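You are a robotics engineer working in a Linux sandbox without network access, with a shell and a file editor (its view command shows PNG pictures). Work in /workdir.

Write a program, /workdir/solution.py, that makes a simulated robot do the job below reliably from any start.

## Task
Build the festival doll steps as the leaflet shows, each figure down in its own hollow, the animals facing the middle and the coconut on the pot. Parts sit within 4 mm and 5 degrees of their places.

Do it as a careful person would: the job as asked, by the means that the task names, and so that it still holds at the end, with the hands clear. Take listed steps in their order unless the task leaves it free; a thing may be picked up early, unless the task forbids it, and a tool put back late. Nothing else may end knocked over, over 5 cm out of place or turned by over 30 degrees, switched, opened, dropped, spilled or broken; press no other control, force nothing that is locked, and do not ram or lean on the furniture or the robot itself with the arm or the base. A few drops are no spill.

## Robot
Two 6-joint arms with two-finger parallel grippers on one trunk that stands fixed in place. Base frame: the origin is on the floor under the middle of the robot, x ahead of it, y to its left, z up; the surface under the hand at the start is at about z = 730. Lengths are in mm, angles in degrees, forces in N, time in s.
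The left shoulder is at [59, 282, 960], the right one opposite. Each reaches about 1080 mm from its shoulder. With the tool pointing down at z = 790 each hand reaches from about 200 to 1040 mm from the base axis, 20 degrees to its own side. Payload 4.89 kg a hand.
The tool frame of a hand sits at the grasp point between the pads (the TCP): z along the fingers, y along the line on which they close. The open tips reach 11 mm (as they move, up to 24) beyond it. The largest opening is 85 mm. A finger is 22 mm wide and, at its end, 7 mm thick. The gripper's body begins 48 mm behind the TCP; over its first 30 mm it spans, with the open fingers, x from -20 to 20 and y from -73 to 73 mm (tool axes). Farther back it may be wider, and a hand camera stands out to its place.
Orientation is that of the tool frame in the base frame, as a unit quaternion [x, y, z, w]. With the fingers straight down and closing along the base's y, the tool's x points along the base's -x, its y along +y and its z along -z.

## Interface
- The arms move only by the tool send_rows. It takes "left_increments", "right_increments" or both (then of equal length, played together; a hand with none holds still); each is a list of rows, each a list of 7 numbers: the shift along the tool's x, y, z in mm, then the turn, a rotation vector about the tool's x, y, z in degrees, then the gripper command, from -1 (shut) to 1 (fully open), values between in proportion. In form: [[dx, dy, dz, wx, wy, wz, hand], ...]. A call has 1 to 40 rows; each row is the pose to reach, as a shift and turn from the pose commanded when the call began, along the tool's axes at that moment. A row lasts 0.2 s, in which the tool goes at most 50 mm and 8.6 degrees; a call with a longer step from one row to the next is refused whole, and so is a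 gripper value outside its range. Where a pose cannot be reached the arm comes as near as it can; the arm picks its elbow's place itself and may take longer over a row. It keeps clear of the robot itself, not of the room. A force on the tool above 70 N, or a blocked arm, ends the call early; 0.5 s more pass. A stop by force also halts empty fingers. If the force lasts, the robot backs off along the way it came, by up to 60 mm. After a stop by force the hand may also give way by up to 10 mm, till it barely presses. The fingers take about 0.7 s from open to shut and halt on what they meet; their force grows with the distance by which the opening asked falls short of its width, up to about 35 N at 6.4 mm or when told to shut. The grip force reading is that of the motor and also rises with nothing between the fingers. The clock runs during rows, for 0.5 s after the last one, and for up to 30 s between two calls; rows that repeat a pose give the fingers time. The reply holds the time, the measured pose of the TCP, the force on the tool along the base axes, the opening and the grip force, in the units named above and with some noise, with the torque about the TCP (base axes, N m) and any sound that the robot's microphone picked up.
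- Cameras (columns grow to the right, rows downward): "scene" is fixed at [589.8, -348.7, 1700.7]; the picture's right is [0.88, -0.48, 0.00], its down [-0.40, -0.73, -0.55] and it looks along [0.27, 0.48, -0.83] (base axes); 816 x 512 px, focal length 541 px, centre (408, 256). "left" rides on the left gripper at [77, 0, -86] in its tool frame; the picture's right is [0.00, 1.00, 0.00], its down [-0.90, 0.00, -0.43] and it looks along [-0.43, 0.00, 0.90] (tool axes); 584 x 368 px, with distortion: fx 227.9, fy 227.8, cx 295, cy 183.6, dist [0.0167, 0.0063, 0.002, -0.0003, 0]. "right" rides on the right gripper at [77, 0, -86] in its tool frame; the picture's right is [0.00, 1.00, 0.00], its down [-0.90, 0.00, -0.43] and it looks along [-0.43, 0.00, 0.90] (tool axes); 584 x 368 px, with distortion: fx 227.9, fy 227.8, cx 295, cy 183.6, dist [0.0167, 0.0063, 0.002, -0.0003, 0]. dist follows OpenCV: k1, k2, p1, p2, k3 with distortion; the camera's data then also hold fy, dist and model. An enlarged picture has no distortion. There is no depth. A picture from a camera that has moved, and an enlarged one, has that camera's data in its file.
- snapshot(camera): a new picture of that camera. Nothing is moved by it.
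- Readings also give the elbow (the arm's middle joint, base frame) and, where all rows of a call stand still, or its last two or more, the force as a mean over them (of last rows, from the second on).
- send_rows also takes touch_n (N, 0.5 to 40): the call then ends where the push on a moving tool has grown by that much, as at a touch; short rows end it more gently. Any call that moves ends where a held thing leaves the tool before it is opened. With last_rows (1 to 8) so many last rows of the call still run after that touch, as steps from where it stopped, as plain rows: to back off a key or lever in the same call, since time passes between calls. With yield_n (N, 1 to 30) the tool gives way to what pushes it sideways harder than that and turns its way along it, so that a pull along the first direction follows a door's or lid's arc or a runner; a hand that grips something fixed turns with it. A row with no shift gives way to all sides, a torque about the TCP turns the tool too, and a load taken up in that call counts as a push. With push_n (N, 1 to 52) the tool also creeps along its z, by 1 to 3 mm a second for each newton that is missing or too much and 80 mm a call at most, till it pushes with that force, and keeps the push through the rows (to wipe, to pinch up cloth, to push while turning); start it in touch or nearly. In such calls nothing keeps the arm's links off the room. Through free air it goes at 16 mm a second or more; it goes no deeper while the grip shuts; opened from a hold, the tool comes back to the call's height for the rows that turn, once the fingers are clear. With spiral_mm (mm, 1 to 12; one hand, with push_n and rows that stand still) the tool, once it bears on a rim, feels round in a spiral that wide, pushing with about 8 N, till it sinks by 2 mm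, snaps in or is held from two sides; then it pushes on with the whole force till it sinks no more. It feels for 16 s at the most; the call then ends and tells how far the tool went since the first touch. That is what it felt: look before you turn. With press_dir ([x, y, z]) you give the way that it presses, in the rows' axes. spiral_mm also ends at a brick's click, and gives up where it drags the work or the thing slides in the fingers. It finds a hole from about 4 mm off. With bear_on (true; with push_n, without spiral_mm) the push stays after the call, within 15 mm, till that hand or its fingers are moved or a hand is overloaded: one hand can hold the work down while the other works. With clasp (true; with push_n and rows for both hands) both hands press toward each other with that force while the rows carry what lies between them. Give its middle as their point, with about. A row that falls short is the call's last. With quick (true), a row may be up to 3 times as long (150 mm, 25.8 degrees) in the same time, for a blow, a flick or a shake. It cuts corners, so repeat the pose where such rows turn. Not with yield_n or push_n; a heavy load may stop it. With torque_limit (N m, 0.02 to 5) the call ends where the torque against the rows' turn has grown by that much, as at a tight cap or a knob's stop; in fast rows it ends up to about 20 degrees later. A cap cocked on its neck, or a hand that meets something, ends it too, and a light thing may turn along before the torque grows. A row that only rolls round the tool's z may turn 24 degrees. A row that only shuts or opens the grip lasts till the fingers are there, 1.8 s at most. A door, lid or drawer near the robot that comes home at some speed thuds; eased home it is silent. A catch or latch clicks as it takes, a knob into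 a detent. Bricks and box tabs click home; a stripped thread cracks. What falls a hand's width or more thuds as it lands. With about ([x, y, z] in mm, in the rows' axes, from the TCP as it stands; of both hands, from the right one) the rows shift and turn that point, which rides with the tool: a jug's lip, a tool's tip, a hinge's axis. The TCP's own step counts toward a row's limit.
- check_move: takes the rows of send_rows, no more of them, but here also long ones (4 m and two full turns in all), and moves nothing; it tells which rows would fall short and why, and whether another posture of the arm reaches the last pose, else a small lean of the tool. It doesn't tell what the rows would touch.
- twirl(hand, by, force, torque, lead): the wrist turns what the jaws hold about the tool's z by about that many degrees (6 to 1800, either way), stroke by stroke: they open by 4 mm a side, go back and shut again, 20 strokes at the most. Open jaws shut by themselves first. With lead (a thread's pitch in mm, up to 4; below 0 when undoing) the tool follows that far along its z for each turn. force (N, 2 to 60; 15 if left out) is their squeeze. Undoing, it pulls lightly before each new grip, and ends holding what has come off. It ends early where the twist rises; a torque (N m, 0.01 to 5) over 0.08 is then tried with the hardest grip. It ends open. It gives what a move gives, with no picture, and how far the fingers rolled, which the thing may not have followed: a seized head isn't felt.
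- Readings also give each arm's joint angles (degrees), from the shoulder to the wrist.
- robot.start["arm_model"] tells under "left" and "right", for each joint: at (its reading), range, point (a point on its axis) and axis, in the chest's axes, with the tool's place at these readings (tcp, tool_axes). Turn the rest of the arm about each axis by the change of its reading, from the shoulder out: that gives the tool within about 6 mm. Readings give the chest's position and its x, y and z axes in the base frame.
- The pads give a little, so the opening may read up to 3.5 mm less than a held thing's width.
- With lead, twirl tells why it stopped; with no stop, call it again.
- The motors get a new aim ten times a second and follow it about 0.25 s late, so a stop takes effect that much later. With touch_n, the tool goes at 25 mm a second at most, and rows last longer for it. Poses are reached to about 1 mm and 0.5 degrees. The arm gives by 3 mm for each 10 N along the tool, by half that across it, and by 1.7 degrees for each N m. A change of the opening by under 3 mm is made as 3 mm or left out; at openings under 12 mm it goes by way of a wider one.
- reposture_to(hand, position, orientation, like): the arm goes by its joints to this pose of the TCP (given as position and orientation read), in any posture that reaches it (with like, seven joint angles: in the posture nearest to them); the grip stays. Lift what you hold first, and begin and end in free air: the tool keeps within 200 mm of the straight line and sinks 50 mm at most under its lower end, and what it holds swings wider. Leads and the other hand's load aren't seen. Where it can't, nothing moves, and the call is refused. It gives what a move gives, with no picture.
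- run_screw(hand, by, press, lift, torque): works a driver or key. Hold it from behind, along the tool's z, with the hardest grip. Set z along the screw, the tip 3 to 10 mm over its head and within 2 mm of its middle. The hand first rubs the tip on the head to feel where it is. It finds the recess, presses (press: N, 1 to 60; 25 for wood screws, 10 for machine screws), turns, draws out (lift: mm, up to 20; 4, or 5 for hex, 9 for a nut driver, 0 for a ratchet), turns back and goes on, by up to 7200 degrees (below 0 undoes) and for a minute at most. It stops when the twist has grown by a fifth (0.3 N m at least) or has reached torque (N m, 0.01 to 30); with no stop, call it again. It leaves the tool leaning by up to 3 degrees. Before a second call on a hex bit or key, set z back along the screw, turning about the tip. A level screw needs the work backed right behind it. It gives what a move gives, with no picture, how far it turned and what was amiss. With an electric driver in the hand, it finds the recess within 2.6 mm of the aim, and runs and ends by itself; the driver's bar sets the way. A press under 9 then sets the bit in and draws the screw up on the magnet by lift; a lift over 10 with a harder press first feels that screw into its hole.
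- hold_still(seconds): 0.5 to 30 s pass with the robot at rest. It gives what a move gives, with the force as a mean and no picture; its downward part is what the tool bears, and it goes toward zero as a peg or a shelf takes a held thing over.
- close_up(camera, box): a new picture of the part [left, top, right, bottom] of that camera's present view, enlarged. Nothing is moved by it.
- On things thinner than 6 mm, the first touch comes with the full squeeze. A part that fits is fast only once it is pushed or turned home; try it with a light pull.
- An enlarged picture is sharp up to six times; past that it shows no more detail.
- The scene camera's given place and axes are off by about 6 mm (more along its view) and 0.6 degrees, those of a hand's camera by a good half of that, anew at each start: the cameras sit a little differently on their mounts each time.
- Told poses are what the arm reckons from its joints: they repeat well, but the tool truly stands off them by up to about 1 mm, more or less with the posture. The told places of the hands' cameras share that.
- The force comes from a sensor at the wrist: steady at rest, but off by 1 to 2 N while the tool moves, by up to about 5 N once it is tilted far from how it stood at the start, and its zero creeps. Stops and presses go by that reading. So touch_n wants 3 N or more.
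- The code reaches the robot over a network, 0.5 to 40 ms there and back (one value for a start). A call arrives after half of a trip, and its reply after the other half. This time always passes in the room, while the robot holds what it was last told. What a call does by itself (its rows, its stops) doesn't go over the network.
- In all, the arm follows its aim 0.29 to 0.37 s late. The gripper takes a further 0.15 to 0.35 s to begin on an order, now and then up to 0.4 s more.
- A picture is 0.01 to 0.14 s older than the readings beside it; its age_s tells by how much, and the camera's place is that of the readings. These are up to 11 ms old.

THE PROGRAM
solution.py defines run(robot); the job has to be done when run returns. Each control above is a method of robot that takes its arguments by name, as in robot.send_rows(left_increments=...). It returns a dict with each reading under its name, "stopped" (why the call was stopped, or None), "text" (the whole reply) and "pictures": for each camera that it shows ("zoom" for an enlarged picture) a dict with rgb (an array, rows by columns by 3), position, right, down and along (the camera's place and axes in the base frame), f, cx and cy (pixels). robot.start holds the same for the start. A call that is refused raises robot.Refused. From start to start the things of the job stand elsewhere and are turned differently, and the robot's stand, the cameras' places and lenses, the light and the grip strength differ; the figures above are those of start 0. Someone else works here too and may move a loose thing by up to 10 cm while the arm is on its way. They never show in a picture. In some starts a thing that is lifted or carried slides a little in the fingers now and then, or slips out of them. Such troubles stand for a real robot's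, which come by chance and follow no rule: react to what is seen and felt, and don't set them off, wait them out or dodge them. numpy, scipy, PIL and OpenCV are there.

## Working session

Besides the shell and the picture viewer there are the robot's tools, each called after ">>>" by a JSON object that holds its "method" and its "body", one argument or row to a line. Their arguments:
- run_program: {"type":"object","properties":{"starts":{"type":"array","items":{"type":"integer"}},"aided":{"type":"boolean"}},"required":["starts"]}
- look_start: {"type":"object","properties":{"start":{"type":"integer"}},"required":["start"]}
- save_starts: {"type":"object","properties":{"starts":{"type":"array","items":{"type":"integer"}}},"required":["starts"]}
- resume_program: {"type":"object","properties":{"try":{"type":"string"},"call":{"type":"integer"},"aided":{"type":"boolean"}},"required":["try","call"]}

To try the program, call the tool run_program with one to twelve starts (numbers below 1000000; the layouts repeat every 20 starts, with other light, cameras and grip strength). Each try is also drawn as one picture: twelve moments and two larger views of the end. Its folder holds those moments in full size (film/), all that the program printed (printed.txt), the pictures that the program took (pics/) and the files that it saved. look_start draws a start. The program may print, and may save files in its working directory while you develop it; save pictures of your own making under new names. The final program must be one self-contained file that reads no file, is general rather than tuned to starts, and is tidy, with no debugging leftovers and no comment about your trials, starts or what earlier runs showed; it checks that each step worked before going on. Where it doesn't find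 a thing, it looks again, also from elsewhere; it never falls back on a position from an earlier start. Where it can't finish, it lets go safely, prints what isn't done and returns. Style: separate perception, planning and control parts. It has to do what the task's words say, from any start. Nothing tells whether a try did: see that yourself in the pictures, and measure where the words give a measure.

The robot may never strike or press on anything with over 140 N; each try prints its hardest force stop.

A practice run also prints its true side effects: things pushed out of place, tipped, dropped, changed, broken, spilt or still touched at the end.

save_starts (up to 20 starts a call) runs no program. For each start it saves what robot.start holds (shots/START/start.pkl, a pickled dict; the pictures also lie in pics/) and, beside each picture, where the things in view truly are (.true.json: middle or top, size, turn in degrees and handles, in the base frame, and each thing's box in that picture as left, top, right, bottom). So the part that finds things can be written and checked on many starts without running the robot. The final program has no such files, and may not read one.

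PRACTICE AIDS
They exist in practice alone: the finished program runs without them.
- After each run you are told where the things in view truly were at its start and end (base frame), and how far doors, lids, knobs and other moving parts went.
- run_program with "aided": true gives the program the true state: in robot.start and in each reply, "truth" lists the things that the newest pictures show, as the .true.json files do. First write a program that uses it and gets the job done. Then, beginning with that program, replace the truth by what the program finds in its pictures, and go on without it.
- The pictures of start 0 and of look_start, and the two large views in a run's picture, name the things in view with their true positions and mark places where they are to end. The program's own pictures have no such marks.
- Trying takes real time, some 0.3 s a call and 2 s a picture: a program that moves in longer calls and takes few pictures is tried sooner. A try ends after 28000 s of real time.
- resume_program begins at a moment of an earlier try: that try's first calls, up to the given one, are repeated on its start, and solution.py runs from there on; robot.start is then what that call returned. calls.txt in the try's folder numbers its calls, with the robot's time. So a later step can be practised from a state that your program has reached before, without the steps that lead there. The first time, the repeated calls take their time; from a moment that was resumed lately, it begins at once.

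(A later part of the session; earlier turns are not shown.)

```bash
cd /workdir; cat src/e_world.py src/g_control.py
```

```text
# =============================================================================
# Perception: keeping track of the things
# =============================================================================

GOOD_MATCH = 0.27
FALLEN_SPREAD = (4, 4, 3, 8, 8, 8)


def resting_spread(kind):
    """How far a thing that stands upright may be off along and about the base's axes."""
    return 3, 3, 1.2, 0.3, 0.3, 8 if kind.is_figure else 2


def held_spread(kind):
    """How far a held thing may be off along and about the axes of the pads."""
    rocking = 2.5 if kind.is_figure else 0.4
    return 2, 0.5, 3, rocking, 4, rocking


@dataclass(eq=False)
class Thing:
    kind: Kind
    pose: np.ndarray

    @property
    def part(self):
        return self.kind.shape, self.pose

    @property
    def middle(self):
        return carry(self.pose, self.kind.shape.middle)

    def corners(self, margin=0.0):
        low, high = self.kind.shape.low - margin, self.kind.shape.high + margin
        return carry(self.pose, box(*np.c_[low, high].ravel()))


class World:
    """What is known of the things on the table."""

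    def __init__(self):
        self.things, self.strays = [], []
        self.places = leaflet_places()
        self.fixtures = [(Solids([box(560, 1400, -700, 1000, TABLE_Z - 40, TABLE_Z)]), np.eye(4))]
        self.unexplored = [(Solids([box(600, 1400, -700, 1000, TABLE_Z, TABLE_Z + 140)]), np.eye(4))]

    def all(self, *kinds):
        return [thing for thing in self.things if thing.kind in kinds]

    @property
    def base(self):
        return self.all(BASE)[0]

    @property
    def stand(self):
        return [self.base] + [place.thing for place in self.places if place.thing]

    @property
    def open_places(self):
        """The filled places that nothing has been built over."""
        filled = [place for place in self.places if place.thing]
        return [place for place in filled if place.kind.is_figure or place.kind is filled[-1].kind]

    @contextlib.contextmanager
    def without(self, things):
        """Leaves some things off the map for a while."""
        known, self.things = self.things, [thing for thing in self.things if thing not in things]
        try:
            yield
        finally:
            self.things = known

    def missing(self, kinds):
        return [kind for kind in kinds if len(self.all(kind)) < kind.count]

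    def forget(self, thing):
        """Takes a part off the map; it stays among the strays till one of its kind turns up."""
        self.strays.append(thing)
        if thing is not self.base:
            self.things.remove(thing)
        for place in self.places:
            if place.thing is thing:
                place.thing = None

    def add(self, thing):
        self.things.append(thing)
        if strays := [stray for stray in self.strays if stray.kind is thing.kind]:
            self.strays.remove(min(strays, key=lambda stray: apart(stray.pose, thing.pose)[0]))
        for place in self.vacant(thing.kind):
            if self.fits(place, thing):
                place.thing = thing

    def vacant(self, kind):
        return [place for place in self.places if place.kind is kind and not place.thing and self.bearer(place)]

    def loose(self, *kinds):
        return [thing for thing in self.all(*kinds) if thing not in self.stand]

    def parts(self, without=()):
        return [thing.part for thing in self.things if thing not in without]

    def obstacles(self, without=()):
        zones = [(Solids([lathe([(130, 0), (130, stray.kind.shape.high[2])], 8)]), shift(*stray.middle[:2], TRAY_Z)) for stray in self.strays]
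        return self.parts(without) + self.fixtures + self.unexplored + zones

    def bearer(self, place):
        return place.bearer.thing if place.bearer else self.base

    def crowding(self, kind, pose, reach):
        """The loose parts within reach of such a thing at this pose, the nearest first."""
        points = carry(pose, kind.shape.face_points[::3])
        gaps = {thing: thing.kind.shape.gap(carry(inverse(thing.pose), points)).min() for thing in self.loose(*PARTS)}
        return sorted((thing for thing in gaps if gaps[thing] < reach), key=gaps.get)

    def seat(self, place):
        if place.bearer is None:
            return self.base.pose @ place.offset
        return (place.bearer.thing.pose if place.bearer.thing else self.seat(place.bearer)) @ place.offset

    def seats(self, place):
        return [self.seat(place) @ spin for spin in place.kind.spins]

    def nearest_seat(self, place, pose):
        return min(self.seats(place), key=lambda seat: apart(seat, pose)[1])

    def move_stand(self, motion):
        for thing in self.stand:
            thing.pose = motion @ thing.pose

    def relief(self):
        """A function that gives the height of the known things under each of many points."""
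        corner, cell, heights = np.array([300, -800]), 5, np.full((240, 380), TABLE_Z, np.float32)

        def cells(points):
            return tuple(np.moveaxis(np.clip((points[..., :2] - corner) / cell, 0, np.array(heights.shape) - 1).astype(int), -1, 0))

        for shape, pose in self.parts():
            points = carry(pose, np.vstack([shape.face_points, shape.edge_points]))
            np.maximum.at(heights, cells(points), points[:, 2])
        heights = cv2.morphologyEx(heights, cv2.MORPH_CLOSE, np.ones((3, 3)))
        return lambda points: heights[cells(points)]

    def fits(self, place, thing, leniency=1.0):
        distance, angle = apart(self.nearest_seat(place, thing.pose), thing.pose)
        return distance < 3 * leniency and (angle if thing.kind.fold else lean(thing.pose)) < 4 * leniency

    def is_taken(self, thing):
        """Whether a thing would lie inside a known one."""
        shape = thing.kind.shape
        points = carry(thing.pose, (shape.face_points - 2 * shape.face_normals)[::5])
        for other in self.things:
            if np.linalg.norm(other.middle - thing.middle) < other.kind.shape.radius + shape.radius:
                inside = other.kind.shape.gap(carry(inverse(other.pose), points)) < -1
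                if inside.mean() > (0.35 if other.kind in (BASE, TREAD, POT) and other.kind is not thing.kind else 0.15):
                    return True
        return False


class Perception:
    """Takes pictures and finds the things in them."""

    def __init__(self, robot, hands, world):
        self.robot, self.hands, self.world = robot, hands, world
        self.corrections = {name: np.eye(4) for name in robot.start["pictures"]}
        self.gains = {name: np.ones(3) for name in robot.start["pictures"]}
        self.whole = {name: View(name, picture, np.eye(4), np.ones(3), []) for name, picture in robot.start["pictures"].items()}

    def look(self, camera, points=None):
        """A new picture, enlarged about the points."""
        whole = self.whole[camera]
        low, high = np.zeros(2), whole.size
        if points is not None:
            told = self.hands[camera].pose @ CAMERA_ON_TOOL if camera in self.hands else whole.told
            pixels = np.clip(whole.project(points, told @ self.corrections[camera]), 0, whole.size)
            size = np.minimum(np.maximum(np.ptp(pixels, axis=0) + 8, whole.size / 5), whole.size)
            low = np.clip((pixels.min(0) + pixels.max(0) - size) / 2, 0, whole.size - size)
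            high = low + size
        picture = self.robot.close_up(camera=camera, box=[float(v) for v in (*low, *high)])["pictures"]["zoom"]
        robot_parts = [(gripper(round(hand.width) + 1, name != camera), hand.pose) for name, hand in self.hands.items()]
        robot_parts += [(hand.arm.solids(hand.joints), np.eye(4)) for name, hand in self.hands.items() if name != camera]
        return View(camera, picture, self.corrections[camera], self.gains[camera], robot_parts)

    def look_over(self, camera, area, tiles):
        """Enlarged pictures of an area, so many along each of its sides."""
        middle, first, second = area
        centres = (2 * np.arange(tiles) + 1) / tiles - 1
        first, second, reach = np.array(first), np.array(second), 1 / tiles + 25 / np.linalg.norm(first)
        return [self.look(camera, middle + box(a - reach, a + reach, b - reach, b + reach, -1, 1) @ np.array([first, second, 25 * Z]) + 20 * Z)
                for a in centres for b in centres]

    def match(self, thing, views, pose=None):
        """How well the pictures bear out a thing (0 to 1), or None if it hardly shows."""
        shape, pose, others = thing.kind.shape, thing.pose if pose is None else pose, self.world.parts([thing])
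        edges, length = edge_support(shape, pose, views, others)
        colours = colour_support(shape, pose, views, others)
        return None if length < 2 * shape.radius else edges * (1 if thing.kind in KEPT_ON else colours)

    def is_borne_out(self, thing, views, bar=GOOD_MATCH):
        return (score := self.match(thing, views)) is None or score > bar

    def calibrate(self, camera, views):
        """Finds how a hand's camera sits on its mount and tints its pictures, from several views of the base."""
        base = Guess([self.world.base.part], self.world.base.pose, (10, 10, 1, 0.15, 0.15, 3))
        step = fit([base], views, reaches=(12, 9, 6, 4, 2, 1, 0.8), loose_cameras={camera: (4, 4, 10, 0.5, 0.5, 0.5)})[camera]
        if edge_support(BASE.shape, base.pose, views)[0] < 0.65:
            return False
        self.corrections[camera] = self.corrections[camera] @ twist(step)
        self.world.base.pose = base.pose
        top = carry(base.pose, grid(BASE_HEIGHT * Z, 60 * X, 80 * Y, 10))
        tint = np.median(np.vstack([view.read(view.smooth, view.project(top)[None])[0] for view in views]), axis=0)
        self.gains[camera] = self.gains[camera] * BASE_TINT * tint[1] / tint
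        return True

    def seeds(self, kind, views, area, fallen):
        """Many poses in which such a thing may lie in an area, mostly where its colours show."""
        shape, relief, rng = kind.shape, self.world.relief(), np.random.default_rng(len(views))
        places = grid(*area, 4)
        places[:, 2] = relief(places) if fallen else area[0][2]
        evidence = colour_evidence(shape, views, places + min(shape.middle[2], 15 if fallen else np.inf) * Z) + 1e-3
        likelihood = (evidence / evidence.max()) ** (6 if kind.is_figure else 2)
        count = (8000 if kind.is_figure else 40000) * (6 if fallen else 1)
        places = places[rng.choice(len(places), count, p=likelihood / likelihood.sum())]
        rotations = Rotation.from_rotvec(rng.uniform(-kind.swivel, kind.swivel, (count, 1)) * Z, degrees=True)
        if fallen:
            tipping = rng.normal(size=(count, 3)) * rng.choice((0.01, 0.01, 0.1, 0.25, 1.0), (count, 1))
            rests = np.array(kind.rests)[rng.integers(len(kind.rests), size=count), :3, :3]
            rotations = rotations * Rotation.from_rotvec(tipping) * Rotation.from_matrix(rests)
        poses = np.tile(np.eye(4, dtype=np.float32), (count, 1, 1))
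        poses[:, :3, :3] = rotations.as_matrix()
        poses[:, :3, 3] = places - poses[:, :3, :3] @ shape.middle * (1, 1, 0)
        if fallen:
            probes = np.vstack([points[rng.choice(len(points), 24)] for points in (shape.corners, shape.face_points)]).astype(np.float32)
            for some in np.array_split(poses, count // 4000):
                points = probes @ some[:, :3, :3].transpose(0, 2, 1) + some[:, None, :3, 3]
                sunk = np.sort(relief(points) - points[..., 2], axis=1)
                some[:, 2, 3] += sunk[np.arange(len(some)), rng.choice((-1, -1, -3, -8), len(some))]
        return poses

    def candidates(self, kind, views, area, fallen):
        """Likely poses of such a thing in an area, fitted to the pictures."""
        shape, seeds = kind.shape, self.seeds(kind, views, area, fallen)
        freedom, spread = ((1, 1, 1, 1, 1, 1), FALLEN_SPREAD) if fallen else ((1, 1, 0, 0, 0, 1), resting_spread(kind))
        poses = best_poses(kind, views, seeds, 4 if kind.is_figure else 7, freedom, 10 if fallen else kind.count + 3)
        flips = [shift(*shape.middle) @ turn(axis, 180) @ shift(*-shape.middle) for axis in (X, Y, Z) if fallen and not kind.is_figure]
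        seats = [[self.world.seat(place)] for place in self.world.vacant(kind) if fallen]
        for rivals in [[pose] + [pose @ flip for flip in flips] for pose in poses[:1 if kind in KEPT_ON else None]] + seats:
            guesses = [Guess([(shape, pose)], shift(*carry(pose, shape.middle)), spread) for pose in rivals]
            for guess in guesses:
                fit([guess], views, self.world.parts())
            yield max((guess.pose for guess in guesses), key=lambda pose: len(rivals) == 1 or self.evidence(shape, pose, views))

    def evidence(self, shape, pose, views):
        """Grows with how much of the pictures a shape explains."""
        share, length = edge_support(shape, pose, views, self.world.parts())
        return share * np.sqrt(length) * colour_support(shape, pose, views, self.world.parts())

    def discover(self, kinds, views, area, fallen=False):
        """Adds the missing things of these kinds that show in an area, the clearest first, and gives them."""
        world, known = self.world, len(self.world.things)
        for view in views:
            view.discount(world.parts())
        options = [Thing(kind, pose) for kind in world.missing(kinds) for pose in self.candidates(kind, views, area, fallen)]
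        for bar in (1.7 * GOOD_MATCH, 1.3 * GOOD_MATCH, GOOD_MATCH):
            options = [thing for thing in options if world.missing([thing.kind]) and not world.is_taken(thing)]
            scores = {thing: (self.match(thing, views) or 0) * (1 if lean(thing.pose) < 10 else 0.85) for thing in options}
            for thing in sorted(options, key=scores.get, reverse=True):
                if scores[thing] > bar and world.missing([thing.kind]) and not world.is_taken(thing):
                    world.add(thing)
        return world.things[known:]

    def refit(self, thing, views, pivot, spread, ranges):
        """How well a thing matches, and where, when it is let shift along and turn about the pivot's axes within these ranges."""
        shape, rng = thing.kind.shape, np.random.default_rng(0)
        steps = rng.uniform(-1, 1, (3000, 6)) * ranges * np.repeat((1, min(1, 45 / shape.radius)), 3)
        seeds = np.tile(np.eye(4), (len(steps), 1, 1))
        seeds[:, :3, 3], seeds[:, :3, :3] = steps[:, :3], Rotation.from_rotvec(steps[:, 3:], degrees=True).as_matrix()
        starts = best_poses(thing.kind, views, pivot @ seeds @ inverse(pivot) @ thing.pose, 2, np.sign(ranges), 3, pivot[:3, :3])
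        options = []
        for start in (thing.pose, *starts):
            guess = Guess([thing.part], pivot, spread, untwist(inverse(pivot) @ start @ inverse(thing.pose) @ pivot))
            fit([guess], views, self.world.parts([thing]), (3, 2, 1.2, 0.8))
            options.append((self.match(thing, views, guess.pose) or 0, guess.pose))
        return max(options, key=lambda option: option[0] / (1 + sum(apart(option[1], thing.pose)) / 80))

    def refit_lying(self, thing, views):
        if lean(thing.pose) > 4 or any(hand.load is thing for hand in self.hands.values()):
            return self.refit(thing, views, shift(*thing.middle), FALLEN_SPREAD, (6, 6, 4, 12, 12, 12))
        return self.refit(thing, views, shift(*thing.middle), resting_spread(thing.kind), (12, 12, 0, 0, 0, 25 * (thing.kind.fold > 0)))

    def locate(self, thing, views):
        """Corrects the pose of a thing that should be about where it was; tells whether it is there."""
        score, pose = self.refit_lying(thing, views)
        if score > GOOD_MATCH:
            thing.pose = pose
        return score > GOOD_MATCH

    def locate_held(self, hand, views):
        """Corrects the pose of the held thing, which may have slid between the pads; tells whether it shows there."""
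        score, pose = self.refit(hand.load, views, hand.pads, held_spread(hand.load.kind), (14, 0, 14, 0, 25, 0))
        if score > GOOD_MATCH:
            hand.regard(pose)
        return score > GOOD_MATCH

    def locate_stand(self, views, area):
        """Finds the base anew, and takes what is built on it along."""
        world = self.world
        before = self.match(world.base, views) or 0
        with world.without(world.stand):
            found = self.discover([BASE], views, (np.r_[area[0][:2], TABLE_Z], *area[1:]))
        for motion in [base.pose @ inverse(world.base.pose) for base in found]:
            world.move_stand(motion)
            if (self.match(world.base, views) or 0) < before:
                world.move_stand(inverse(motion))

    def gone(self, views, middle, reach):
        """The parts about a point that should show in the pictures and do not."""
        fast = [hand.load for hand in self.hands.values()] + [thing for thing in self.world.stand if not thing.kind.is_figure]
        things = [thing for thing in self.world.all(*PARTS) if thing not in fast
                  and np.linalg.norm(thing.middle - middle) < reach + thing.kind.shape.radius]
        return [thing for thing in things if colour_support(*thing.part, views, self.world.parts([thing])) < 0.4
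                and self.exposure(thing, views) > 0.55 and self.refit_lying(thing, views)[0] < 0.7 * GOOD_MATCH]

    def exposure(self, thing, views):
        """The share of a thing that nothing hides, in the picture that shows most of it."""
        points = carry(thing.pose, thing.kind.shape.face_points[::4])
        return max(view.shows(points, self.world.parts([thing])).mean() for view in views)

    def fit_with_stand(self, place, thing, guesses, views, reaches):
        """Fits the stand about a place, along with the guesses for a thing. The first picture sets the frame."""
        world = self.world
        things = [other for other in world.stand if other is not thing
                  and (not other.kind.is_figure or place.bearer and other is place.bearer.thing)]
        stand = Guess([other.part for other in things], shift(*world.seat(place)[:3, 3]), (3, 3, 1.5, 0.3, 0.3, 1))
        loose = {view.camera: (1.5, 1.5, 1.5, 0.25, 0.25, 0.25) for view in views if view.camera != views[0].camera}
        fit(guesses + [stand], views, world.parts(things + [thing] * len(guesses)), reaches, loose)
        world.move_stand(stand.motion)

    def measure(self, hand, place, views):
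        """Corrects the poses of the held thing and of the stand; tells whether the pictures bear out each."""
        thing = hand.load
        if len(views) > 1:
            self.fit_with_stand(place, thing, [], views, (6, 4, 2.5, 1.5))
        self.locate_held(hand, views)
        held = Guess([thing.part], hand.pads, held_spread(thing.kind))
        self.fit_with_stand(place, thing, [held], views, (4, 2.5, 1.5, 0.8, 0.8))
        hand.regard(held.pose)
        borne = self.is_borne_out(self.world.bearer(place), views) or bool(place.bearer) and self.locate_placed(place.bearer, views)
        return self.is_borne_out(thing, views), borne

    def locate_placed(self, place, views):
        """Measures a thing on its place against the stand; tells whether it shows there."""
        thing = place.thing
        if len(views) > 1:
            self.fit_with_stand(place, thing, [], views, (4, 2.5, 1.5))
        guess = Guess([thing.part], thing.pose, (2, 2, 0.8, 0.5, 0.5, 8 if thing.kind.is_figure else 2))
        self.fit_with_stand(place, thing, [guess], views, (3, 2, 1.5, 0.8, 0.8))
        if self.match(thing, views, guess.pose):
            thing.pose = guess.pose
        return self.is_borne_out(thing, views, 1.3 * GOOD_MATCH if thing.kind.is_figure else GOOD_MATCH)


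# =============================================================================
# Control
# =============================================================================

class Trouble(Exception):
    """A step did not go as planned."""


class Lost(Trouble):
    """A thing is not where it was thought to be."""

    def __init__(self, thing, why):
        super().__init__(f"the {thing.kind.name} {why}")
        self.thing = thing


class Hand:
    """Moves one arm and its gripper, and knows what they hold."""

    def __init__(self, robot, name):
        self.robot, self.name, self.arm = robot, name, Arm(name)
        self.opening = FULL_OPENING
        self.load = self.grasp = None
        self.read(robot.start)
        self.aim = self.pose

    @property
    def pads(self):
        """The frame between the pads, with y along the line of closing and z as nearly down as can be."""
        return self.pose @ shift(0, 0, 12) @ turn(Y, np.degrees(np.arctan2(-self.pose[2, 0], -self.pose[2, 2])))

    def read(self, reply):
        self.pose = frame(Rotation.from_quat(reply[f"{self.name}_orientation"]).as_matrix(), reply[f"{self.name}_position"])
        self.joints = np.delete(reply[f"{self.name}_joint angles"], 2)
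        self.width = reply[f"{self.name}_width"]
        if self.load:
            self.load.pose = self.pose @ inverse(self.grasp.pose)

    def send(self, poses, rest=2, **guards):
        """Goes through the poses and rests for so many rows; tells whether nothing stopped it."""
        grip = float(np.clip(2 * self.opening / FULL_OPENING - 1, -1, 1))
        rows = [[*map(float, untwist(inverse(self.aim) @ pose)), grip] for pose in list(poses) + list(poses[-1:]) * rest]
        reply = self.robot.send_rows(**{f"{self.name}_increments": rows}, **guards)
        self.read(reply)
        arrived = not reply["stopped"] and apart(self.pose, poses[-1])[0] < 5
        if arrived:
            self.aim = between(poses[-1], self.pose, 0.35 if rest else 0)
        else:
            way = [between(a, b, share) for a, b in zip([self.aim] + poses, poses) for share in np.linspace(0, 1, 12)]
            nearest = min(way, key=lambda pose: sum(apart(pose, self.pose)))
            self.aim = nearest if max(apart(nearest, self.pose)) < 2 else self.pose
        if self.load and self.width < self.grasp.width - 4:
            self.check_grip()
        return arrived

    def check_grip(self):
        """Lets the fingers settle, and makes sure that something is still between them."""
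        self.read(self.robot.hold_still(seconds=0.8))
        self.grasp.width = self.width
        if self.width < 3:
            thing, self.load = self.load, None
            raise Lost(thing, "slipped out of the fingers")

    def travel(self, corners):
        """Follows straight lines in the joint angles, slowly near their ends."""
        poses = []
        for a, b in zip(corners, corners[1:]):
            fine = self.arm.tool(np.linspace(a, b, 40))
            lengths = [max(distance / 45, angle / 7.7) for distance, angle in map(apart, fine, fine[1:])]
            done = np.r_[0, np.cumsum(lengths)]
            count = int(np.ceil(done[-1] + 1.4))
            speeds = np.minimum(1, 0.45 * (1 + np.minimum(np.arange(count), np.arange(count)[::-1])))
            shares = np.interp(np.cumsum(speeds) / speeds.sum() * done[-1], done, np.linspace(0, 1, 40))
            poses += list(self.arm.tool(a + shares[:, None] * (b - a)))
        while poses:
            count = next((k for k, pose in enumerate(poses[:37]) if apart(self.aim, pose)[1] > 165), min(37, len(poses)))
            some, poses = poses[:count], poses[count:]
            if not self.send(some, 0 if poses else 2):
                raise Trouble(f"the {self.name} arm was held up on its way")

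    def slide(self, *legs, rest=0, **guards):
        """Goes straight to the pose of each leg, by steps of at most its length; tells whether it got there."""
        poses = [self.aim]
        for target, step in legs:
            distance, angle = apart(poses[-1], target)
            count = int(np.clip(np.ceil(max(distance / step, angle / 4)), 1, 24))
            poses += [between(poses[-1], target, (k + 1) / count) for k in range(count)]
        return self.send(poses[1:], rest, **guards)

    def set_opening(self, opening):
        self.opening = opening
        self.send([self.aim], 0)

    def close_on(self, thing, grasp):
        """Shuts the fingers; tells whether they hold something of the right width."""
        self.set_opening(0)
        if not -4.5 < self.width - grasp.width < 2.5:
            return False
        self.load, self.grasp = thing, replace(grasp, width=self.width)
        self.regard(thing.pose)
        return True

    def regard(self, pose):
        """Takes the held thing to be at this pose."""
        self.load.pose, self.grasp.pose = pose, inverse(pose) @ self.pose

    def let_go(self, gap=RELEASE_GAP):
        """Opens a little and draws the fingers back."""
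        self.load = None
        self.set_opening(np.clip(self.width + min(gap + 0.5, self.grasp.play + 0.6), 14, FULL_OPENING))
        self.slide((self.aim @ shift(0, 0, -16), 8), (self.aim @ shift(0, 0, -self.grasp.back), 16), rest=1)
```

```bash
cd /workdir; cat src/b_models.py; cat dev/hook.py dev/stress.py
```

```text
# =============================================================================
# Models of the things, each in a frame of its own with z up from its underside
# =============================================================================

TABLE_Z = 730.0
TRAY_Z = 738.0
BASE_HEIGHT = 18.0
TREAD_HEIGHT = 11.0
GROOVE_X, GROOVE_Y, GROOVE_DEPTH = 24.5, 98.0, 13.0
HOLLOW_RADIUS, HOLLOW_PITCH, HOLLOW_DEPTH = 17.7, 60.0, 6.0
BASE_HOLLOW_X = -92.5
SIDE_STEPS = ((-63.0, 44.0), (-11.0, 84.0), (41.0, 124.0))
APRON_SEAT = (-77.0, 13.5)
ARCH_SEAT = (74.0, 98.0)
COCONUT_SEAT = 28.5
ALL_ROUND = tuple(range(0, 360, 20))


def hollow_rims(x, z):
    return [loop(level(circle(x, k * HOLLOW_PITCH, HOLLOW_RADIUS, 32), z)) for k in (-1, 0, 1)]


def oval(x, z, rx, rz, corners=16):
    return circle(0, 0, 1, corners) * (rx, rz) + (x, z)


def ball(x, y, z, radius):
    a = np.radians(np.arange(-75, 76, 30))
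    return lathe(np.c_[radius * np.cos(a), radius * np.sin(a)], 12) + (x, y, z)


def foot(colour):
    return colour, lathe([(15.8, 0), (16.45, 0.8), (16.45, 7.2), (15.8, 8)])


def crosswise(outline):
    """A 7 mm board that faces along x."""
    return carry(turn(Z, 90), prism(outline, 7))


def notched_foot(depth, height):
    """The lower part of a board with two notches that straddle the sides."""
    end = [(116, 0), (104.2, 0), (102.7, 1.5), (102.7, height), (116, height)]
    bridge = [(102.7, depth), (93.3, depth), (93.3, height), (102.7, height)]
    middle = [(-91.8, 0), (91.8, 0), (93.3, 1.5), (93.3, height), (-93.3, height), (-93.3, 1.5)]
    return [end, bridge, middle] + [[(-y, z) for y, z in part] for part in (end, bridge)]


def base_shape():
    grooves = [loop(level(rectangle(GROOVE_X, s * GROOVE_Y, 175.3, 8.9), BASE_HEIGHT)) for s in (-1, 1)]
    return Shape([("pale", box(-122.5, 122.5, -120, 120, 0, BASE_HEIGHT))],
                 grooves + hollow_rims(BASE_HOLLOW_X, BASE_HEIGHT), spacing=3, tolerance=0.1)


def tread_shape():
    holes = [loop(level(rectangle(0, s * GROOVE_Y, 15.55, 9.5), TREAD_HEIGHT)) for s in (-1, 1)]
    return Shape([("teal", box(-25, 25, -116, 116, 0, TREAD_HEIGHT))], holes + hollow_rims(0, TREAD_HEIGHT), spacing=2.5, tolerance=0.1)


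def side_shape():
    outlines = [[(-87, 0), (-80.85, 0), (-80.85, 42.5), (-82.4, 44), (-87, 44)],
                [(-80.85, 0), (-73.15, 0), (-73.15, 29), (-80.85, 29)],
                [(-73.15, 0), (-36, 0), (-36, 44), (-71.6, 44), (-73.15, 42.5)],
                [(-36, 0), (16, 0), (16, 84), (-36, 84)],
                [(16, 0), (70.15, 0), (70.15, 122.5), (68.6, 124), (16, 124)],
                [(70.15, 0), (77.85, 0), (77.85, 111), (70.15, 111)],
                [(77.85, 0), (87, 0), (87, 124), (79.4, 124), (77.85, 122.5)]]
    tabs = [np.vstack([box(x - 7, x + 7, -4, 4, z, z + 6.5), box(x - 5, x + 5, -2, 2, z + 6.5, z + 9.5)]) for x, z in SIDE_STEPS]
    return Shape([("wood", p) for p in [prism(o, 8) for o in outlines] + tabs], spacing=2.5, tolerance=0.1)


def apron_shape():
    return Shape([("red", crosswise(o)) for o in notched_foot(15.5, 29)], spacing=2.5, tolerance=0.1)


ARCH_BANDS = (("blue", 72.0, 59.5), ("yellow", 83.5, 68.0), ("red", 102.3, 81.5))
ARCH_BANDS_Z = 22.0


def arch_shape():
    a = np.radians(np.arange(0, 181, 12))
    bow = np.c_[116 * np.cos(a), 30 + 85.5 * np.sin(a)]
    a = np.radians(np.arange(0, 181, 4))
    lines = [np.c_[np.full(len(a), -3.5), ry * np.cos(a), ARCH_BANDS_Z + rz * np.sin(a)] for _, ry, rz in ARCH_BANDS]

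    def paint(points, normals, colours):
        for colour, ry, rz in ARCH_BANDS[::-1]:
            inside = np.hypot(points[:, 1] / ry, (points[:, 2] - ARCH_BANDS_Z) / rz) < 1
            colours[inside & (normals[:, 0] < -0.9)] = colour
        return colours

    return Shape([("yellow", crosswise(o)) for o in notched_foot(13, 30) + [bow]], lines, paint, spacing=3)


def parrot_shape():
    return Shape([
        foot("red"),
        ("gold", box(-3, 3, -3, 3, 8, 16)),
        ("green", prism([(-7, 16.5), (3.3, 16.5), (10.3, 25.5), (9.8, 39.3), (-2.2, 39.3), (-8, 25)], 13.8)),
        ("green", prism([(-8.5, 20), (2.5, 23.3), (4, 33.7), (-2.5, 34.2)], 14.8)),
        ("green", prism([(-23, 12), (-23, 15.5), (-8.3, 25.8), (-6, 19.5)], 7.5)),
        ("green", prism(oval(5.9, 44.1, 8, 8), 11.8)),
        ("red", prism([(12, 47.5), (16.5, 45.5), (18.7, 40), (17, 39.5), (12, 40)], 5.7))])


def elephant_shape():
    return Shape([
        foot("yellow"),
        ("grey", box(-13, -6.5, -6.4, 6.4, 8, 22)), ("grey", box(2, 8.4, -6.4, 6.4, 8, 22)),
        ("grey", prism(oval(-3, 31, 16.8, 12.2), 15.4)),
        ("red", box(-11.5, 3, -8.2, 8.2, 26.5, 43.5)),
        ("grey", prism(oval(13.9, 37.2, 9.1, 9.1), 13.7)),
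        ("pink", prism(oval(9.8, 36.4, 4.3, 6.4), 17.6)),
        ("grey", prism([(17.5, 30), (22.5, 34), (23.2, 15), (20.2, 15)], 6.5))])


def cow_shape():
    return Shape([
        foot("green"),
        ("white", box(-13.3, -8.3, -6, 6, 8, 22)), ("white", box(4.3, 9.3, -6, 6, 8, 22)),
        ("white", prism(oval(-3, 28, 17, 9), 13.8)),
        ("orange", box(-11.8, -2.3, -7.5, 7.5, 23, 37.3)),
        ("white", prism(oval(3, 36.2, 5.2, 4.9), 11)),
        ("white", prism([(8.5, 35), (10.5, 44), (16, 44), (23.5, 35), (22, 30.7), (14, 30.7)], 11.2)),
        ("red", prism([(10.5, 44), (14, 44), (11.2, 54), (10.8, 54)], 8))])


def tower_shape():
    tiers = [(colour, np.vstack([box(-a, a, -a, a, z, z), box(-b, b, -b, b, z + 10.25, z + 10.25)]))
             for k, colour in enumerate(("orange", "white", "orange", "white"))
             for z, a, b in [(8 + 10.25 * k, 11.9 - 1.4 * k, 11 - 1.4 * k)]]
    return Shape([foot("red")] + tiers + [("gold", lathe([(4.2, 49), (5, 52), (1, 59)], 12))])


def drum_shape():
    return Shape([
        foot("yellow"),
        ("blue", lathe([(12, 8), (16, 19.7), (16, 32), (12.3, 43.7)])),
        ("white", lathe([(12.6, 43.7), (12.6, 45.7)])),
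        ("dark", lathe([(5.2, 45.7), (5.2, 46.1)], 16))])


def lamp_shape():
    return Shape([
        foot("gold"),
        ("gold", lathe([(12, 8), (4, 14)])),
        ("gold", lathe([(4, 14), (4, 26)], 16)),
        ("gold", lathe([(4, 25.5), (13, 29), (13, 39)])),
        ("gold", lathe([(3, 39), (3.5, 45), (1, 51)], 12))])


def pot_shape():
    return Shape([
        foot("gold"),
        ("gold", lathe([(13.5, 8), (20, 14), (20, 24), (18, 27), (13, 31)])),
        ("gold", lathe([(13, 31), (16, 37)]))], [loop(level(circle(0, 0, 11.5), 37))])


def coconut_shape():
    return Shape([
        ("brown", lathe([(9, 0), (9, 7.5)])),
        ("green", lathe([(13.5, 7.5), (14.2, 14)])),
        ("brown", lathe([(13.3, 12), (13.3, 19), (12.1, 21), (2.3, 32)])),
        ("brown", lathe([(5.9, 25.7), (2, 35)], 16))])


def basket_shape():
    fruit = [("orange", ball(x, y, 30.3, 5.7)) for x, y in circle(0, 0, 8, 6)]
    return Shape([
        foot("purple"),
        ("purple", lathe([(10.5, 8), (16, 15), (16, 27)])),
        ("yellow", ball(0, 0, 38.3, 6))] + fruit)


def tray_shape(width):
    return Shape([("beige", box(-165, 165, -width / 2, width / 2, 0, TRAY_Z - TABLE_Z))], spacing=5, tolerance=0.6)


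def leaflet_shape():
    return Shape([("white", carry(turn(Y, 29), box(0, 2, -213, 213, 0, 306)))], spacing=7, tolerance=2.0)


def blocks_shape(thickness):
    """The small blocks between which a board stands on its tray."""
    return Solids([box(-thickness / 2 - 10, thickness / 2 + 10, y - 9, y + 9, 0, 13) for y in (-62, 62)])


@dataclass
class Pinch:
    """Where the pads may close on a thing: about a point, with the tips so deep past it. In axes that are
    turned by `lie`, the line of closing is turned from y about z, and the tool is tilted from z about that line.
    A tilt of `tilting` adds one to the cost; `play` is how much wider than the thing the fingers may open."""
    point: tuple
    width: float
    depths: tuple
    turns: tuple = (0, 180)
    tilts: tuple = tuple(range(0, 131, 10))
    cost: float = 0.0
    lie: np.ndarray = field(default_factory=lambda: np.eye(4))
    tilting: float = 35.0
    play: float = 16.0
    in_recess: bool = False


def fallen(points, width, depth, normal, closing, **more):
    """The pinches for a board that has fallen over, and lies with the normal up or down."""
    return [Pinch(point, width, (depth, depth - 3), tilts=(0, 15, 30), cost=10 + (point[1] / 60) ** 2,
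                  lie=frame(np.c_[np.cross(closing, up), closing, up]), **more)
            for point in points for up in (normal, -normal)]


def toppled(height, x=0.0):
    """The pinches that only serve to move a figure that lies on its side: across its foot, and from end to end."""
    return [Pinch((0, 0, 4), 32.9, (4,), ALL_ROUND, (70, 90, 110, 130, 160), cost=9),
            Pinch((x, 0, height / 2), height, (3, 1, -2), tilts=tuple(range(0, 181, 15)), cost=18, lie=turn(X, 90), tilting=np.inf)]


@dataclass(eq=False)
class Kind:
    """A sort of thing. `fold` counts the turns about z that leave it alike (0: round); `entry` is how
    far it sinks at its place; `blocks` is how its blocks on the tray are turned; `swivel` is how far
    it may be turned from facing the robot."""
    name: str
    shape: Shape
    fold: int
    count: int = 1
    entry: float = HOLLOW_DEPTH
    pinches: tuple = ()
    blocks: float = None
    swivel: float = 180.0

    @property
    def is_figure(self):
        return self.shape.radius < 60

    @property
    def spins(self):
        return [turn(Z, yaw) for yaw in np.arange(0, 360, 360 / (self.fold or len(ALL_ROUND)))]

    def rests(self):
        """The likely poses of such a thing after a fall onto a level top, upright first."""
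        centre, corners = self.shape.balance, self.shape.corners
        faces = ConvexHull(corners).equations
        heights = -faces @ np.r_[centre, 1]
        tipped = unit(level(circle(0, 0, 0.12, 12), 1))
        poses = [np.eye(4)]
        for face, height in sorted(zip(faces, heights), key=lambda entry: entry[1]):
            pose = frame(Rotation.align_vectors([-Z], [face[:3]])[0].as_matrix(), -face[3] * Z)
            steady = ((centre - corners) @ pose[:3, :3].T @ tipped.T).max(0).min() > height + 0.01
            if steady and all((other @ spin)[2, :3] @ pose[2, :3] < 0.95 for other in poses for spin in self.spins):
                poses.append(pose)
        return poses[:5]


IN_HOLLOWS = dict(width=31.6, depths=(5.5,), tilts=(0,), in_recess=True)
UP_TO_LEVEL = tuple(range(0, 91, 10))

BASE = Kind("base", base_shape(), 1, swivel=90, pinches=[Pinch((BASE_HOLLOW_X, y, BASE_HEIGHT), **IN_HOLLOWS) for y in (30, -30)])
SIDE = Kind("side", side_shape(), 1, 2, GROOVE_DEPTH, blocks=90, pinches=[
    *(Pinch((x, 0, z), 8, (14, 4), tilts=UP_TO_LEVEL, cost=cost) for x, z, cost in ((-8, 70, 0), (35, 108, 0.5), (65, 105, 1), (-55, 30, 2))),
    *fallen([(51.5, 0, 100)], 71, 2.3, Y, X), *fallen([(-63, 0, 26.7)], 53.5, 2.3, Y, Z)])
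APRON = Kind("apron", apron_shape(), 2, 1, 30.5, blocks=0, pinches=[
    *(Pinch((0, y, 20), 7, (12, 4), (90, 270), UP_TO_LEVEL, abs(y) / 30) for y in (0, -35, 35)),
    *fallen([(0, y, 14.5) for y in (-65, 0, 65)], 29, 1.8, X, Z)])
ARCH = Kind("arch", arch_shape(), 1, 1, 26, blocks=0, pinches=[
    *(Pinch((0, 100 * np.cos(a), 30 + 70 * np.sin(a)), 7, (14, 5), (90, 270), UP_TO_LEVEL, abs(np.cos(a)))
      for a in np.radians(np.arange(15, 166, 15))),
    *fallen([(0, y, 0) for y in (-109.35, 109.35)], 13.3, 1.8, X, Y, play=2.4, in_recess=True)])
TREAD = Kind("tread", tread_shape(), 2, 3, 9.5, [
    Pinch((0, 0, 5.5), 50, (4.4,), (90, 270), (0,)), *(Pinch((0, y, TREAD_HEIGHT), cost=9, **IN_HOLLOWS) for y in (30, -30)),
    *fallen([(0, y, 5.5) for y in range(-105, 106, 35)], 50, 3.8, Z, X), *fallen([(0, y, 5.5) for y in (-84, -30, 30, 84)], 11, -6, X, Z)])
PARROT = Kind("parrot", parrot_shape(), 1, 2, pinches=[
    Pinch((0, 0, 30), 14.8, (6,)), Pinch((1, 0, 37), 13.8, (5.5, 3), cost=1),
    Pinch((7.4, 0, 39.3), 21.4, (11, 4, 1, -2), (90, 270), cost=2, lie=turn(Y, 16)), *toppled(52, 3)])
ELEPHANT = Kind("elephant", elephant_shape(), 1, 2, pinches=[
    Pinch((-6, 0, 33), 16.4, (8, 4)), Pinch((1.6, 0, 31), 43.2, (8, 4, 1, -2), (90, 270), cost=2), *toppled(43.5, -5)])
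COW = Kind("cow", cow_shape(), 1, 2, pinches=[
    Pinch((-6, 0, 29), 15, (6,)), Pinch((-8, 0, 33), 15, (5, 3), tilts=(20, 30, 40, 44, 60), cost=1),
    Pinch((1.8, 0, 31.2), 44.4, (8, 4, 1, -2), (90, 270), cost=4, lie=turn(Y, -10)), *toppled(41, -4)])
TOWER = Kind("tower", tower_shape(), 4, pinches=[Pinch((0, 0, 28), 21, (6, 2), (0, 90, 180, 270)), *toppled(59)])
DRUM = Kind("drum", drum_shape(), 0, pinches=[Pinch((0, 0, 26), 32, (9, 4), ALL_ROUND), *toppled(46)])
POT = Kind("pot", pot_shape(), 0, pinches=[Pinch((0, 0, 20), 39.5, (7, 4), ALL_ROUND), *toppled(37)[1:]])
LAMP = Kind("lamp", lamp_shape(), 0, 2, pinches=[Pinch((0, 0, 34), 26, (11, 5), ALL_ROUND), *toppled(51)])
BASKET = Kind("basket", basket_shape(), 6, pinches=[Pinch((0, 0, 21), 32, (8, 4), tuple(range(0, 360, 15))), *toppled(44)])
COCONUT = Kind("coconut", coconut_shape(), 0, 1, 8, [
    Pinch((0, 0, 15), 26.6, (5, 3), ALL_ROUND, (0, 10, 20, 30)), Pinch((0, 0, 22), 26.6, (6, 3), ALL_ROUND, range(40, 131, 10)), *toppled(35)[1:]])
BOARD_TRAY = Kind("tray of boards", tray_shape(270), 2)
FIGURE_TRAY = Kind("tray of figures", tray_shape(300), 2)
LEAFLET = Kind("leaflet", leaflet_shape(), 1, swivel=60)

KEPT_ON = {BOARD_TRAY: (TREAD, APRON, SIDE),
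           FIGURE_TRAY: (ARCH, POT, LAMP, DRUM, BASKET, TOWER, ELEPHANT, PARROT, COW, COCONUT)}
PARTS = sum(KEPT_ON.values(), ())


@dataclass(eq=False)
class Place:
    """Where a thing belongs: its pose on the place that bears it, or on the base."""
    name: str
    kind: Kind
    offset: np.ndarray
    bearer: "Place" = None
    thing: "Thing" = None


def leaflet_places():
    """The places in the order of the leaflet's steps."""
    floor = BASE_HEIGHT - GROOVE_DEPTH
    places = [Place(f"{name} side", SIDE, shift(GROOVE_X, y, floor)) for name, y in (("left", GROOVE_Y), ("right", -GROOVE_Y))]
    places += [Place(kind.name, kind, shift(GROOVE_X + x, 0, floor + z)) for kind, (x, z) in ((ARCH, ARCH_SEAT), (APRON, APRON_SEAT))]
    low, middle, top = (Place(f"{name} tread", TREAD, shift(GROOVE_X + x, 0, floor + z))
                        for name, (x, z) in zip(("low", "middle", "top"), SIDE_STEPS))
    places += [low, middle, top]
    for tread, centre, flank in ((top, POT, PARROT), (middle, TOWER, ELEPHANT), (low, DRUM, COW), (None, BASKET, LAMP)):
        row = shift(0, 0, TREAD_HEIGHT - HOLLOW_DEPTH) if tread else shift(BASE_HOLLOW_X, 0, BASE_HEIGHT - HOLLOW_DEPTH)
        inner = Place(centre.name, centre, row, tread)
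        places += [inner] + [Place(f"{name} {flank.name}", flank, row @ shift(0, s * HOLLOW_PITCH) @ turn(Z, -90 * s), tread)
                             for name, s in (("left", 1), ("right", -1))]
        if centre is POT:
            places.append(Place("coconut", COCONUT, shift(0, 0, COCONUT_SEAT), inner))
    return places


# ---------------- DEV HOOK ----------------
import time as _t, pickle as _pk, os as _os, traceback as _tb
_os.makedirs('ov', exist_ok=True)
_S = dict(t=0.0, n=0, calls=0, pend=[], truth=[], b=None, depth=0)
_LOG = open('log.txt', 'w')
def _log(*a):
    _LOG.write(f"{_S['t']:6.1f} c{_S['calls']:<4d}" + ' ' * _S['depth'] + ' '.join(str(x) for x in a) + '\n'); _LOG.flush()
def _p(T): return '(%.1f %.1f %.1f y%.1f l%.1f)' % (*T[:3, 3], heading(T), lean(T))
def _d(a, b): return '[' + ' '.join('%.1f' % v for v in np.r_[b[:3, 3] - a[:3, 3], untwist(b @ inverse(a))[3:]]) + ']'
def _flush():
    for n, v in _S['pend']:
        im = np.clip(v.rgb[..., ::-1] * (230 / np.percentile(v.rgb.max(2), 97)), 0, 255).astype('u1').copy()
        items = _S['b'].world.parts()
        for k, (s, T) in enumerate(items):
            u = v.project(carry(T, s.corners))
            if (u.max(0) < 0).any() or (u.min(0) > v.size).any(): continue
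            i, _ = s.seen_edges(carry(inverse(T), v.eye)); P = carry(T, s.edge_points[i])
            P = P[v.shows(P, items[:k] + items[k + 1:])]
            for u in v.project(P): cv2.circle(im, tuple(int(x) for x in (u * 16)), 18, (255, 0, 255), -1, cv2.LINE_AA, 4)
        cv2.putText(im, f'{n} {v.camera} {v.tag}', (3, 14), 0, 0.5, (0, 255, 255), 1, cv2.LINE_AA)
        cv2.imwrite(f'ov/{n:03d}.jpg', im)
    _S['pend'] = []
class _R:
    def __init__(s, r): s.r, s.start, s.Refused = r, r.start, r.Refused
    def __getattr__(s, name):
        def call(**kw):
            if name != 'close_up' and not _S.get('keep'): _flush()
            _S['calls'] += 1
            try: r = getattr(s.r, name)(**kw)
            except s.Refused as e: _log('REFUSED', name, e); raise
            _S['t'] = r.get('time', _S['t']); _S['truth'] = r.get('truth') or _S['truth']
            if r.get('stopped') and 'as much as was asked' not in r['stopped']: _log('STOPPED', r['stopped'])
            for line in r['text'].split('\n'):
                if any(w in line.lower() for w in ('sound', 'thud', 'click', 'heard')): _log('TEXT', line[:200])
            if 'left_contact_force' in r: _S['last'] = r
            return r
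        return call
def _state():
    b = _S['b']; W = b.world
    return dict(things=[(t.kind.name, t.pose.copy()) for t in W.things], places=[W.things.index(p.thing) if p.thing in W.things else None for p in W.places],
                corr=dict(b.eyes.corrections), gains=dict(b.eyes.gains), blocks=[p for _, p in W.fixtures[1:]], calls=_S['calls'],
                hands={n: (h.pose, h.joints, h.width, h.opening, W.things.index(h.load) if h.load else None, h.grasp and (h.grasp.pose, h.grasp.width, h.grasp.back, h.grasp.cost, h.grasp.play)) for n, h in b.hands.items()})
def _wrap(cls, name, before=None, after=None, nest=False):
    f = getattr(cls, name, None)
    if f is None: return
    def g(*a, **k):
        x = before(*a, **k) if before else None
        _S['depth'] += nest
        try: r = f(*a, **k)
        except Trouble as e:
            if nest and not hasattr(e, 'logged'): e.logged = 1; _log('TROUBLE', name, e)
            raise
        finally: _S['depth'] -= nest
        if after: after(r, x, *a, **k)
        return r
    setattr(cls, name, g)
def _look(v, x, s, camera, *a, **k):
    _S['n'] += 1; v.tag = _S.get('tag', ''); _S['pend'].append((_S['n'], v)); _log('look', _S['n'], camera, 'f%.0f' % v.focal)
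    _pk.dump(dict(rgb=v.rgb.astype('u1'), told=v.told, f=v.focal, c=v.centre, camera=camera, state=_state()), open(f"ov/{_S['n']:03d}.pkl", 'wb'))
def _true(t):
    m = t.middle; c = [x for x in _S['truth'] if t.kind.name in x['name'] and np.linalg.norm(np.array(x['centre']) - m) < 25]
    return 'true' + str((np.array(c[0]['centre']) - m).round(1)) + 'y%s' % c[0].get('yaw') if c else ''
def _fill(s, place):
    if _S.get('tag') == place.name: return
    _S['tag'] = place.name; _log('==== FILL', place.name, 'cpu%.0f' % _t.process_time()); _pk.dump(_state(), open(f"ov/state_{_S['calls']:04d}.pkl", 'wb'))
def _tool(T): z = T[:3, 2]; return '(%.0f %.0f %.0f t%.0f a%.0f)' % (*T[:3, 3], np.degrees(np.arccos(min(1, -z[2]))), np.degrees(np.arctan2(z[1], z[0])))
_wrap(Perception, 'look', after=_look)
_wrap(Perception, 'match', after=lambda r, x, s, kind, *a, **k: _S.update(m0=_S.get('m'), m=r and round(r, 2)))
_wrap(Perception, 'refit', after=lambda r, x, *a, **k: _S.update(m=round(r[0], 2)))
_wrap(Perception, 'locate_held', lambda s, h, v: h.load.pose, lambda r, x, s, h, v: _log('inhand', r, _S.get('m'), _d(x, h.load.pose)))
_wrap(Hand, 'check_grip', lambda h: _log('check_grip w%.1f/%.1f' % (h.width, h.grasp.width)))
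_wrap(Perception, 'calibrate', after=lambda r, x, s, c, v: _log('calib', c, r, untwist(s.corrections[c]).round(2), s.gains[c].round(2), _p(s.world.base.pose)))
def _disc(r, x, s, kinds, v, *a, **k):
    for t in s.world.things[x:]: _log('discover', t.kind.name, _p(t.pose), '%.2f' % (s.match(t, v) or 0), _true(t))
    if s.world.missing(kinds): _log('MISSING', [k.name for k in s.world.missing(kinds)])
_wrap(Perception, 'discover', lambda s, *a, **k: len(s.world.things), _disc)
_wrap(Perception, 'locate', lambda s, t, *a, **k: t.pose, lambda r, x, s, t, *a, **k: _log('locate', t.kind.name, r, _S.get('m'), _d(x, t.pose), _p(t.pose), _true(t)))
_wrap(Perception, 'measure', lambda s, h, p, *a, **k: (h.load.pose, s.world.seat(p)), lambda r, x, s, h, p, *a, **k: _log('measure', [int(v) for v in r], _S.get('m0'), _S.get('m'), 'held', _d(x[0], h.load.pose), 'seat', _d(x[1], s.world.seat(p)), 'off', _d(s.world.nearest_seat(p, h.load.pose), h.load.pose)))
_wrap(Perception, 'locate_placed', lambda s, p, *a, **k: (p.thing, s.world.seat(p)), lambda r, x, s, p, *a, **k: _log('seated', p.name, r, _S.get('m'), 'seat', _d(x[1], s.world.seat(p)), 'off', _d(s.world.nearest_seat(p, x[0].pose), x[0].pose), _true(x[0])))
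_wrap(Hand, 'close_on', after=lambda r, x, h, t, g: _log('close', r, 'w%.1f/%.1f' % (h.width, g.width), _S['last'][h.name + '_contact_force']))
_wrap(Hand, 'travel', after=lambda r, x, h, c: _log('travel', h.name, len(c), _tool(h.pose), 'e%.0f' % h.joints[2], 'err%.1f' % apart(h.arm.tool(c[-1])[0], h.pose)[0]))
_wrap(Hand, 'slide', after=lambda r, x, h, *a, **k: _log('slide', h.name, r, k or '', 'err', _d(a[-1][0], h.pose), 'F', _S['last'][h.name + '_contact_force'], 'w%.1f' % h.width))
_wrap(Builder, 'advance', _fill, nest=True)
_wrap(Builder, 'reach_for', lambda s, h, t, g: _log('reach', h.name, t.kind.name, _tool(t.pose @ g.pose), 'w', g.width, 'g%.1f' % g.cost), nest=True)
for _n in ('put', 'hand_over', 'set_down', 'search', 'draw_base_near', 'survey', 'inspect', 'set_aside', 'withdraw', 'examine'):
    _wrap(Builder, _n, (lambda n: lambda *a, **k: _log(n))(_n), nest=True)
_wrap(Builder, 'insert', after=lambda r, x, *a, **k: _log('insert', r))
_init = Builder.__init__
def _binit(s, r): _init(s, r); _S['b'] = s
Builder.__init__ = _binit
_run = run
def run(robot):
    w0 = _t.time()
    try: _run(_R(robot))
    except Exception: _log(_tb.format_exc()); print(_tb.format_exc()[-600:])
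    _flush(); _pk.dump(_state(), open('ov/state_end.pkl', 'wb'))
    print('sim %.0f cpu %.0f wall %.0f calls %d pics %d MB %d' % (_S['t'], _t.process_time(), _t.time() - w0, _S['calls'], _S['n'], __import__('resource').getrusage(0).ru_maxrss // 1000))
def _gone(r, x, s, views, middle, reach):
    L = [(t, s.match(t, views) and colour_support(*t.part, views, s.world.parts([t]))) for t in s.world.all(*PARTS) if np.linalg.norm(t.middle - middle) < reach + t.kind.shape.radius]
    _log('gone', [t.kind.name for t in r], ' '.join('%s%s' % (t.kind.name[:3], m and round(m, 2)) for t, m in L if m is not None and m < 0.55))
_wrap(Perception, 'gone', after=_gone)

# ---------------- DEV STRESS ----------------
_send = Hand.send
def _stress_send(h, poses, rest=2, **g):
    b = _S['b']
    if h.load and h.load.kind is not BASE and _S.get('carry') and _S.get('tag') not in _S.setdefault('rolled', set()) and len(poses) > 5:
        _S['rolled'].add(_S['tag'])
        rng = _S.setdefault('rng', np.random.default_rng(int(abs(h.robot.start['pictures']['scene']['rgb'].sum())) % 2**31))
        k = h.load.kind
        if rng.random() < (0.25 if k.is_figure else 0.25 if k is TREAD else 0.12):
            n = 1 + int(rng.random() * len(poses)); _log('PROVOKE', k.name, n, len(poses))
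            _send(h, poses[:n], 0); t, h.load = h.load, None
            h.set_opening(h.width + 10); _send(h, [h.aim], 1); h.load = t; h.set_opening(0)
            _log('PROVOKE failed'); return _send(h, poses[n - 1:], rest, **g)
    return _send(h, poses, rest, **g)
Hand.send = _stress_send
_travel = Hand.travel
def _stress_travel(h, c):
    _S['carry'] = 1
    try: return _travel(h, c)
    finally: _S['carry'] = 0
Hand.travel = _stress_travel
```

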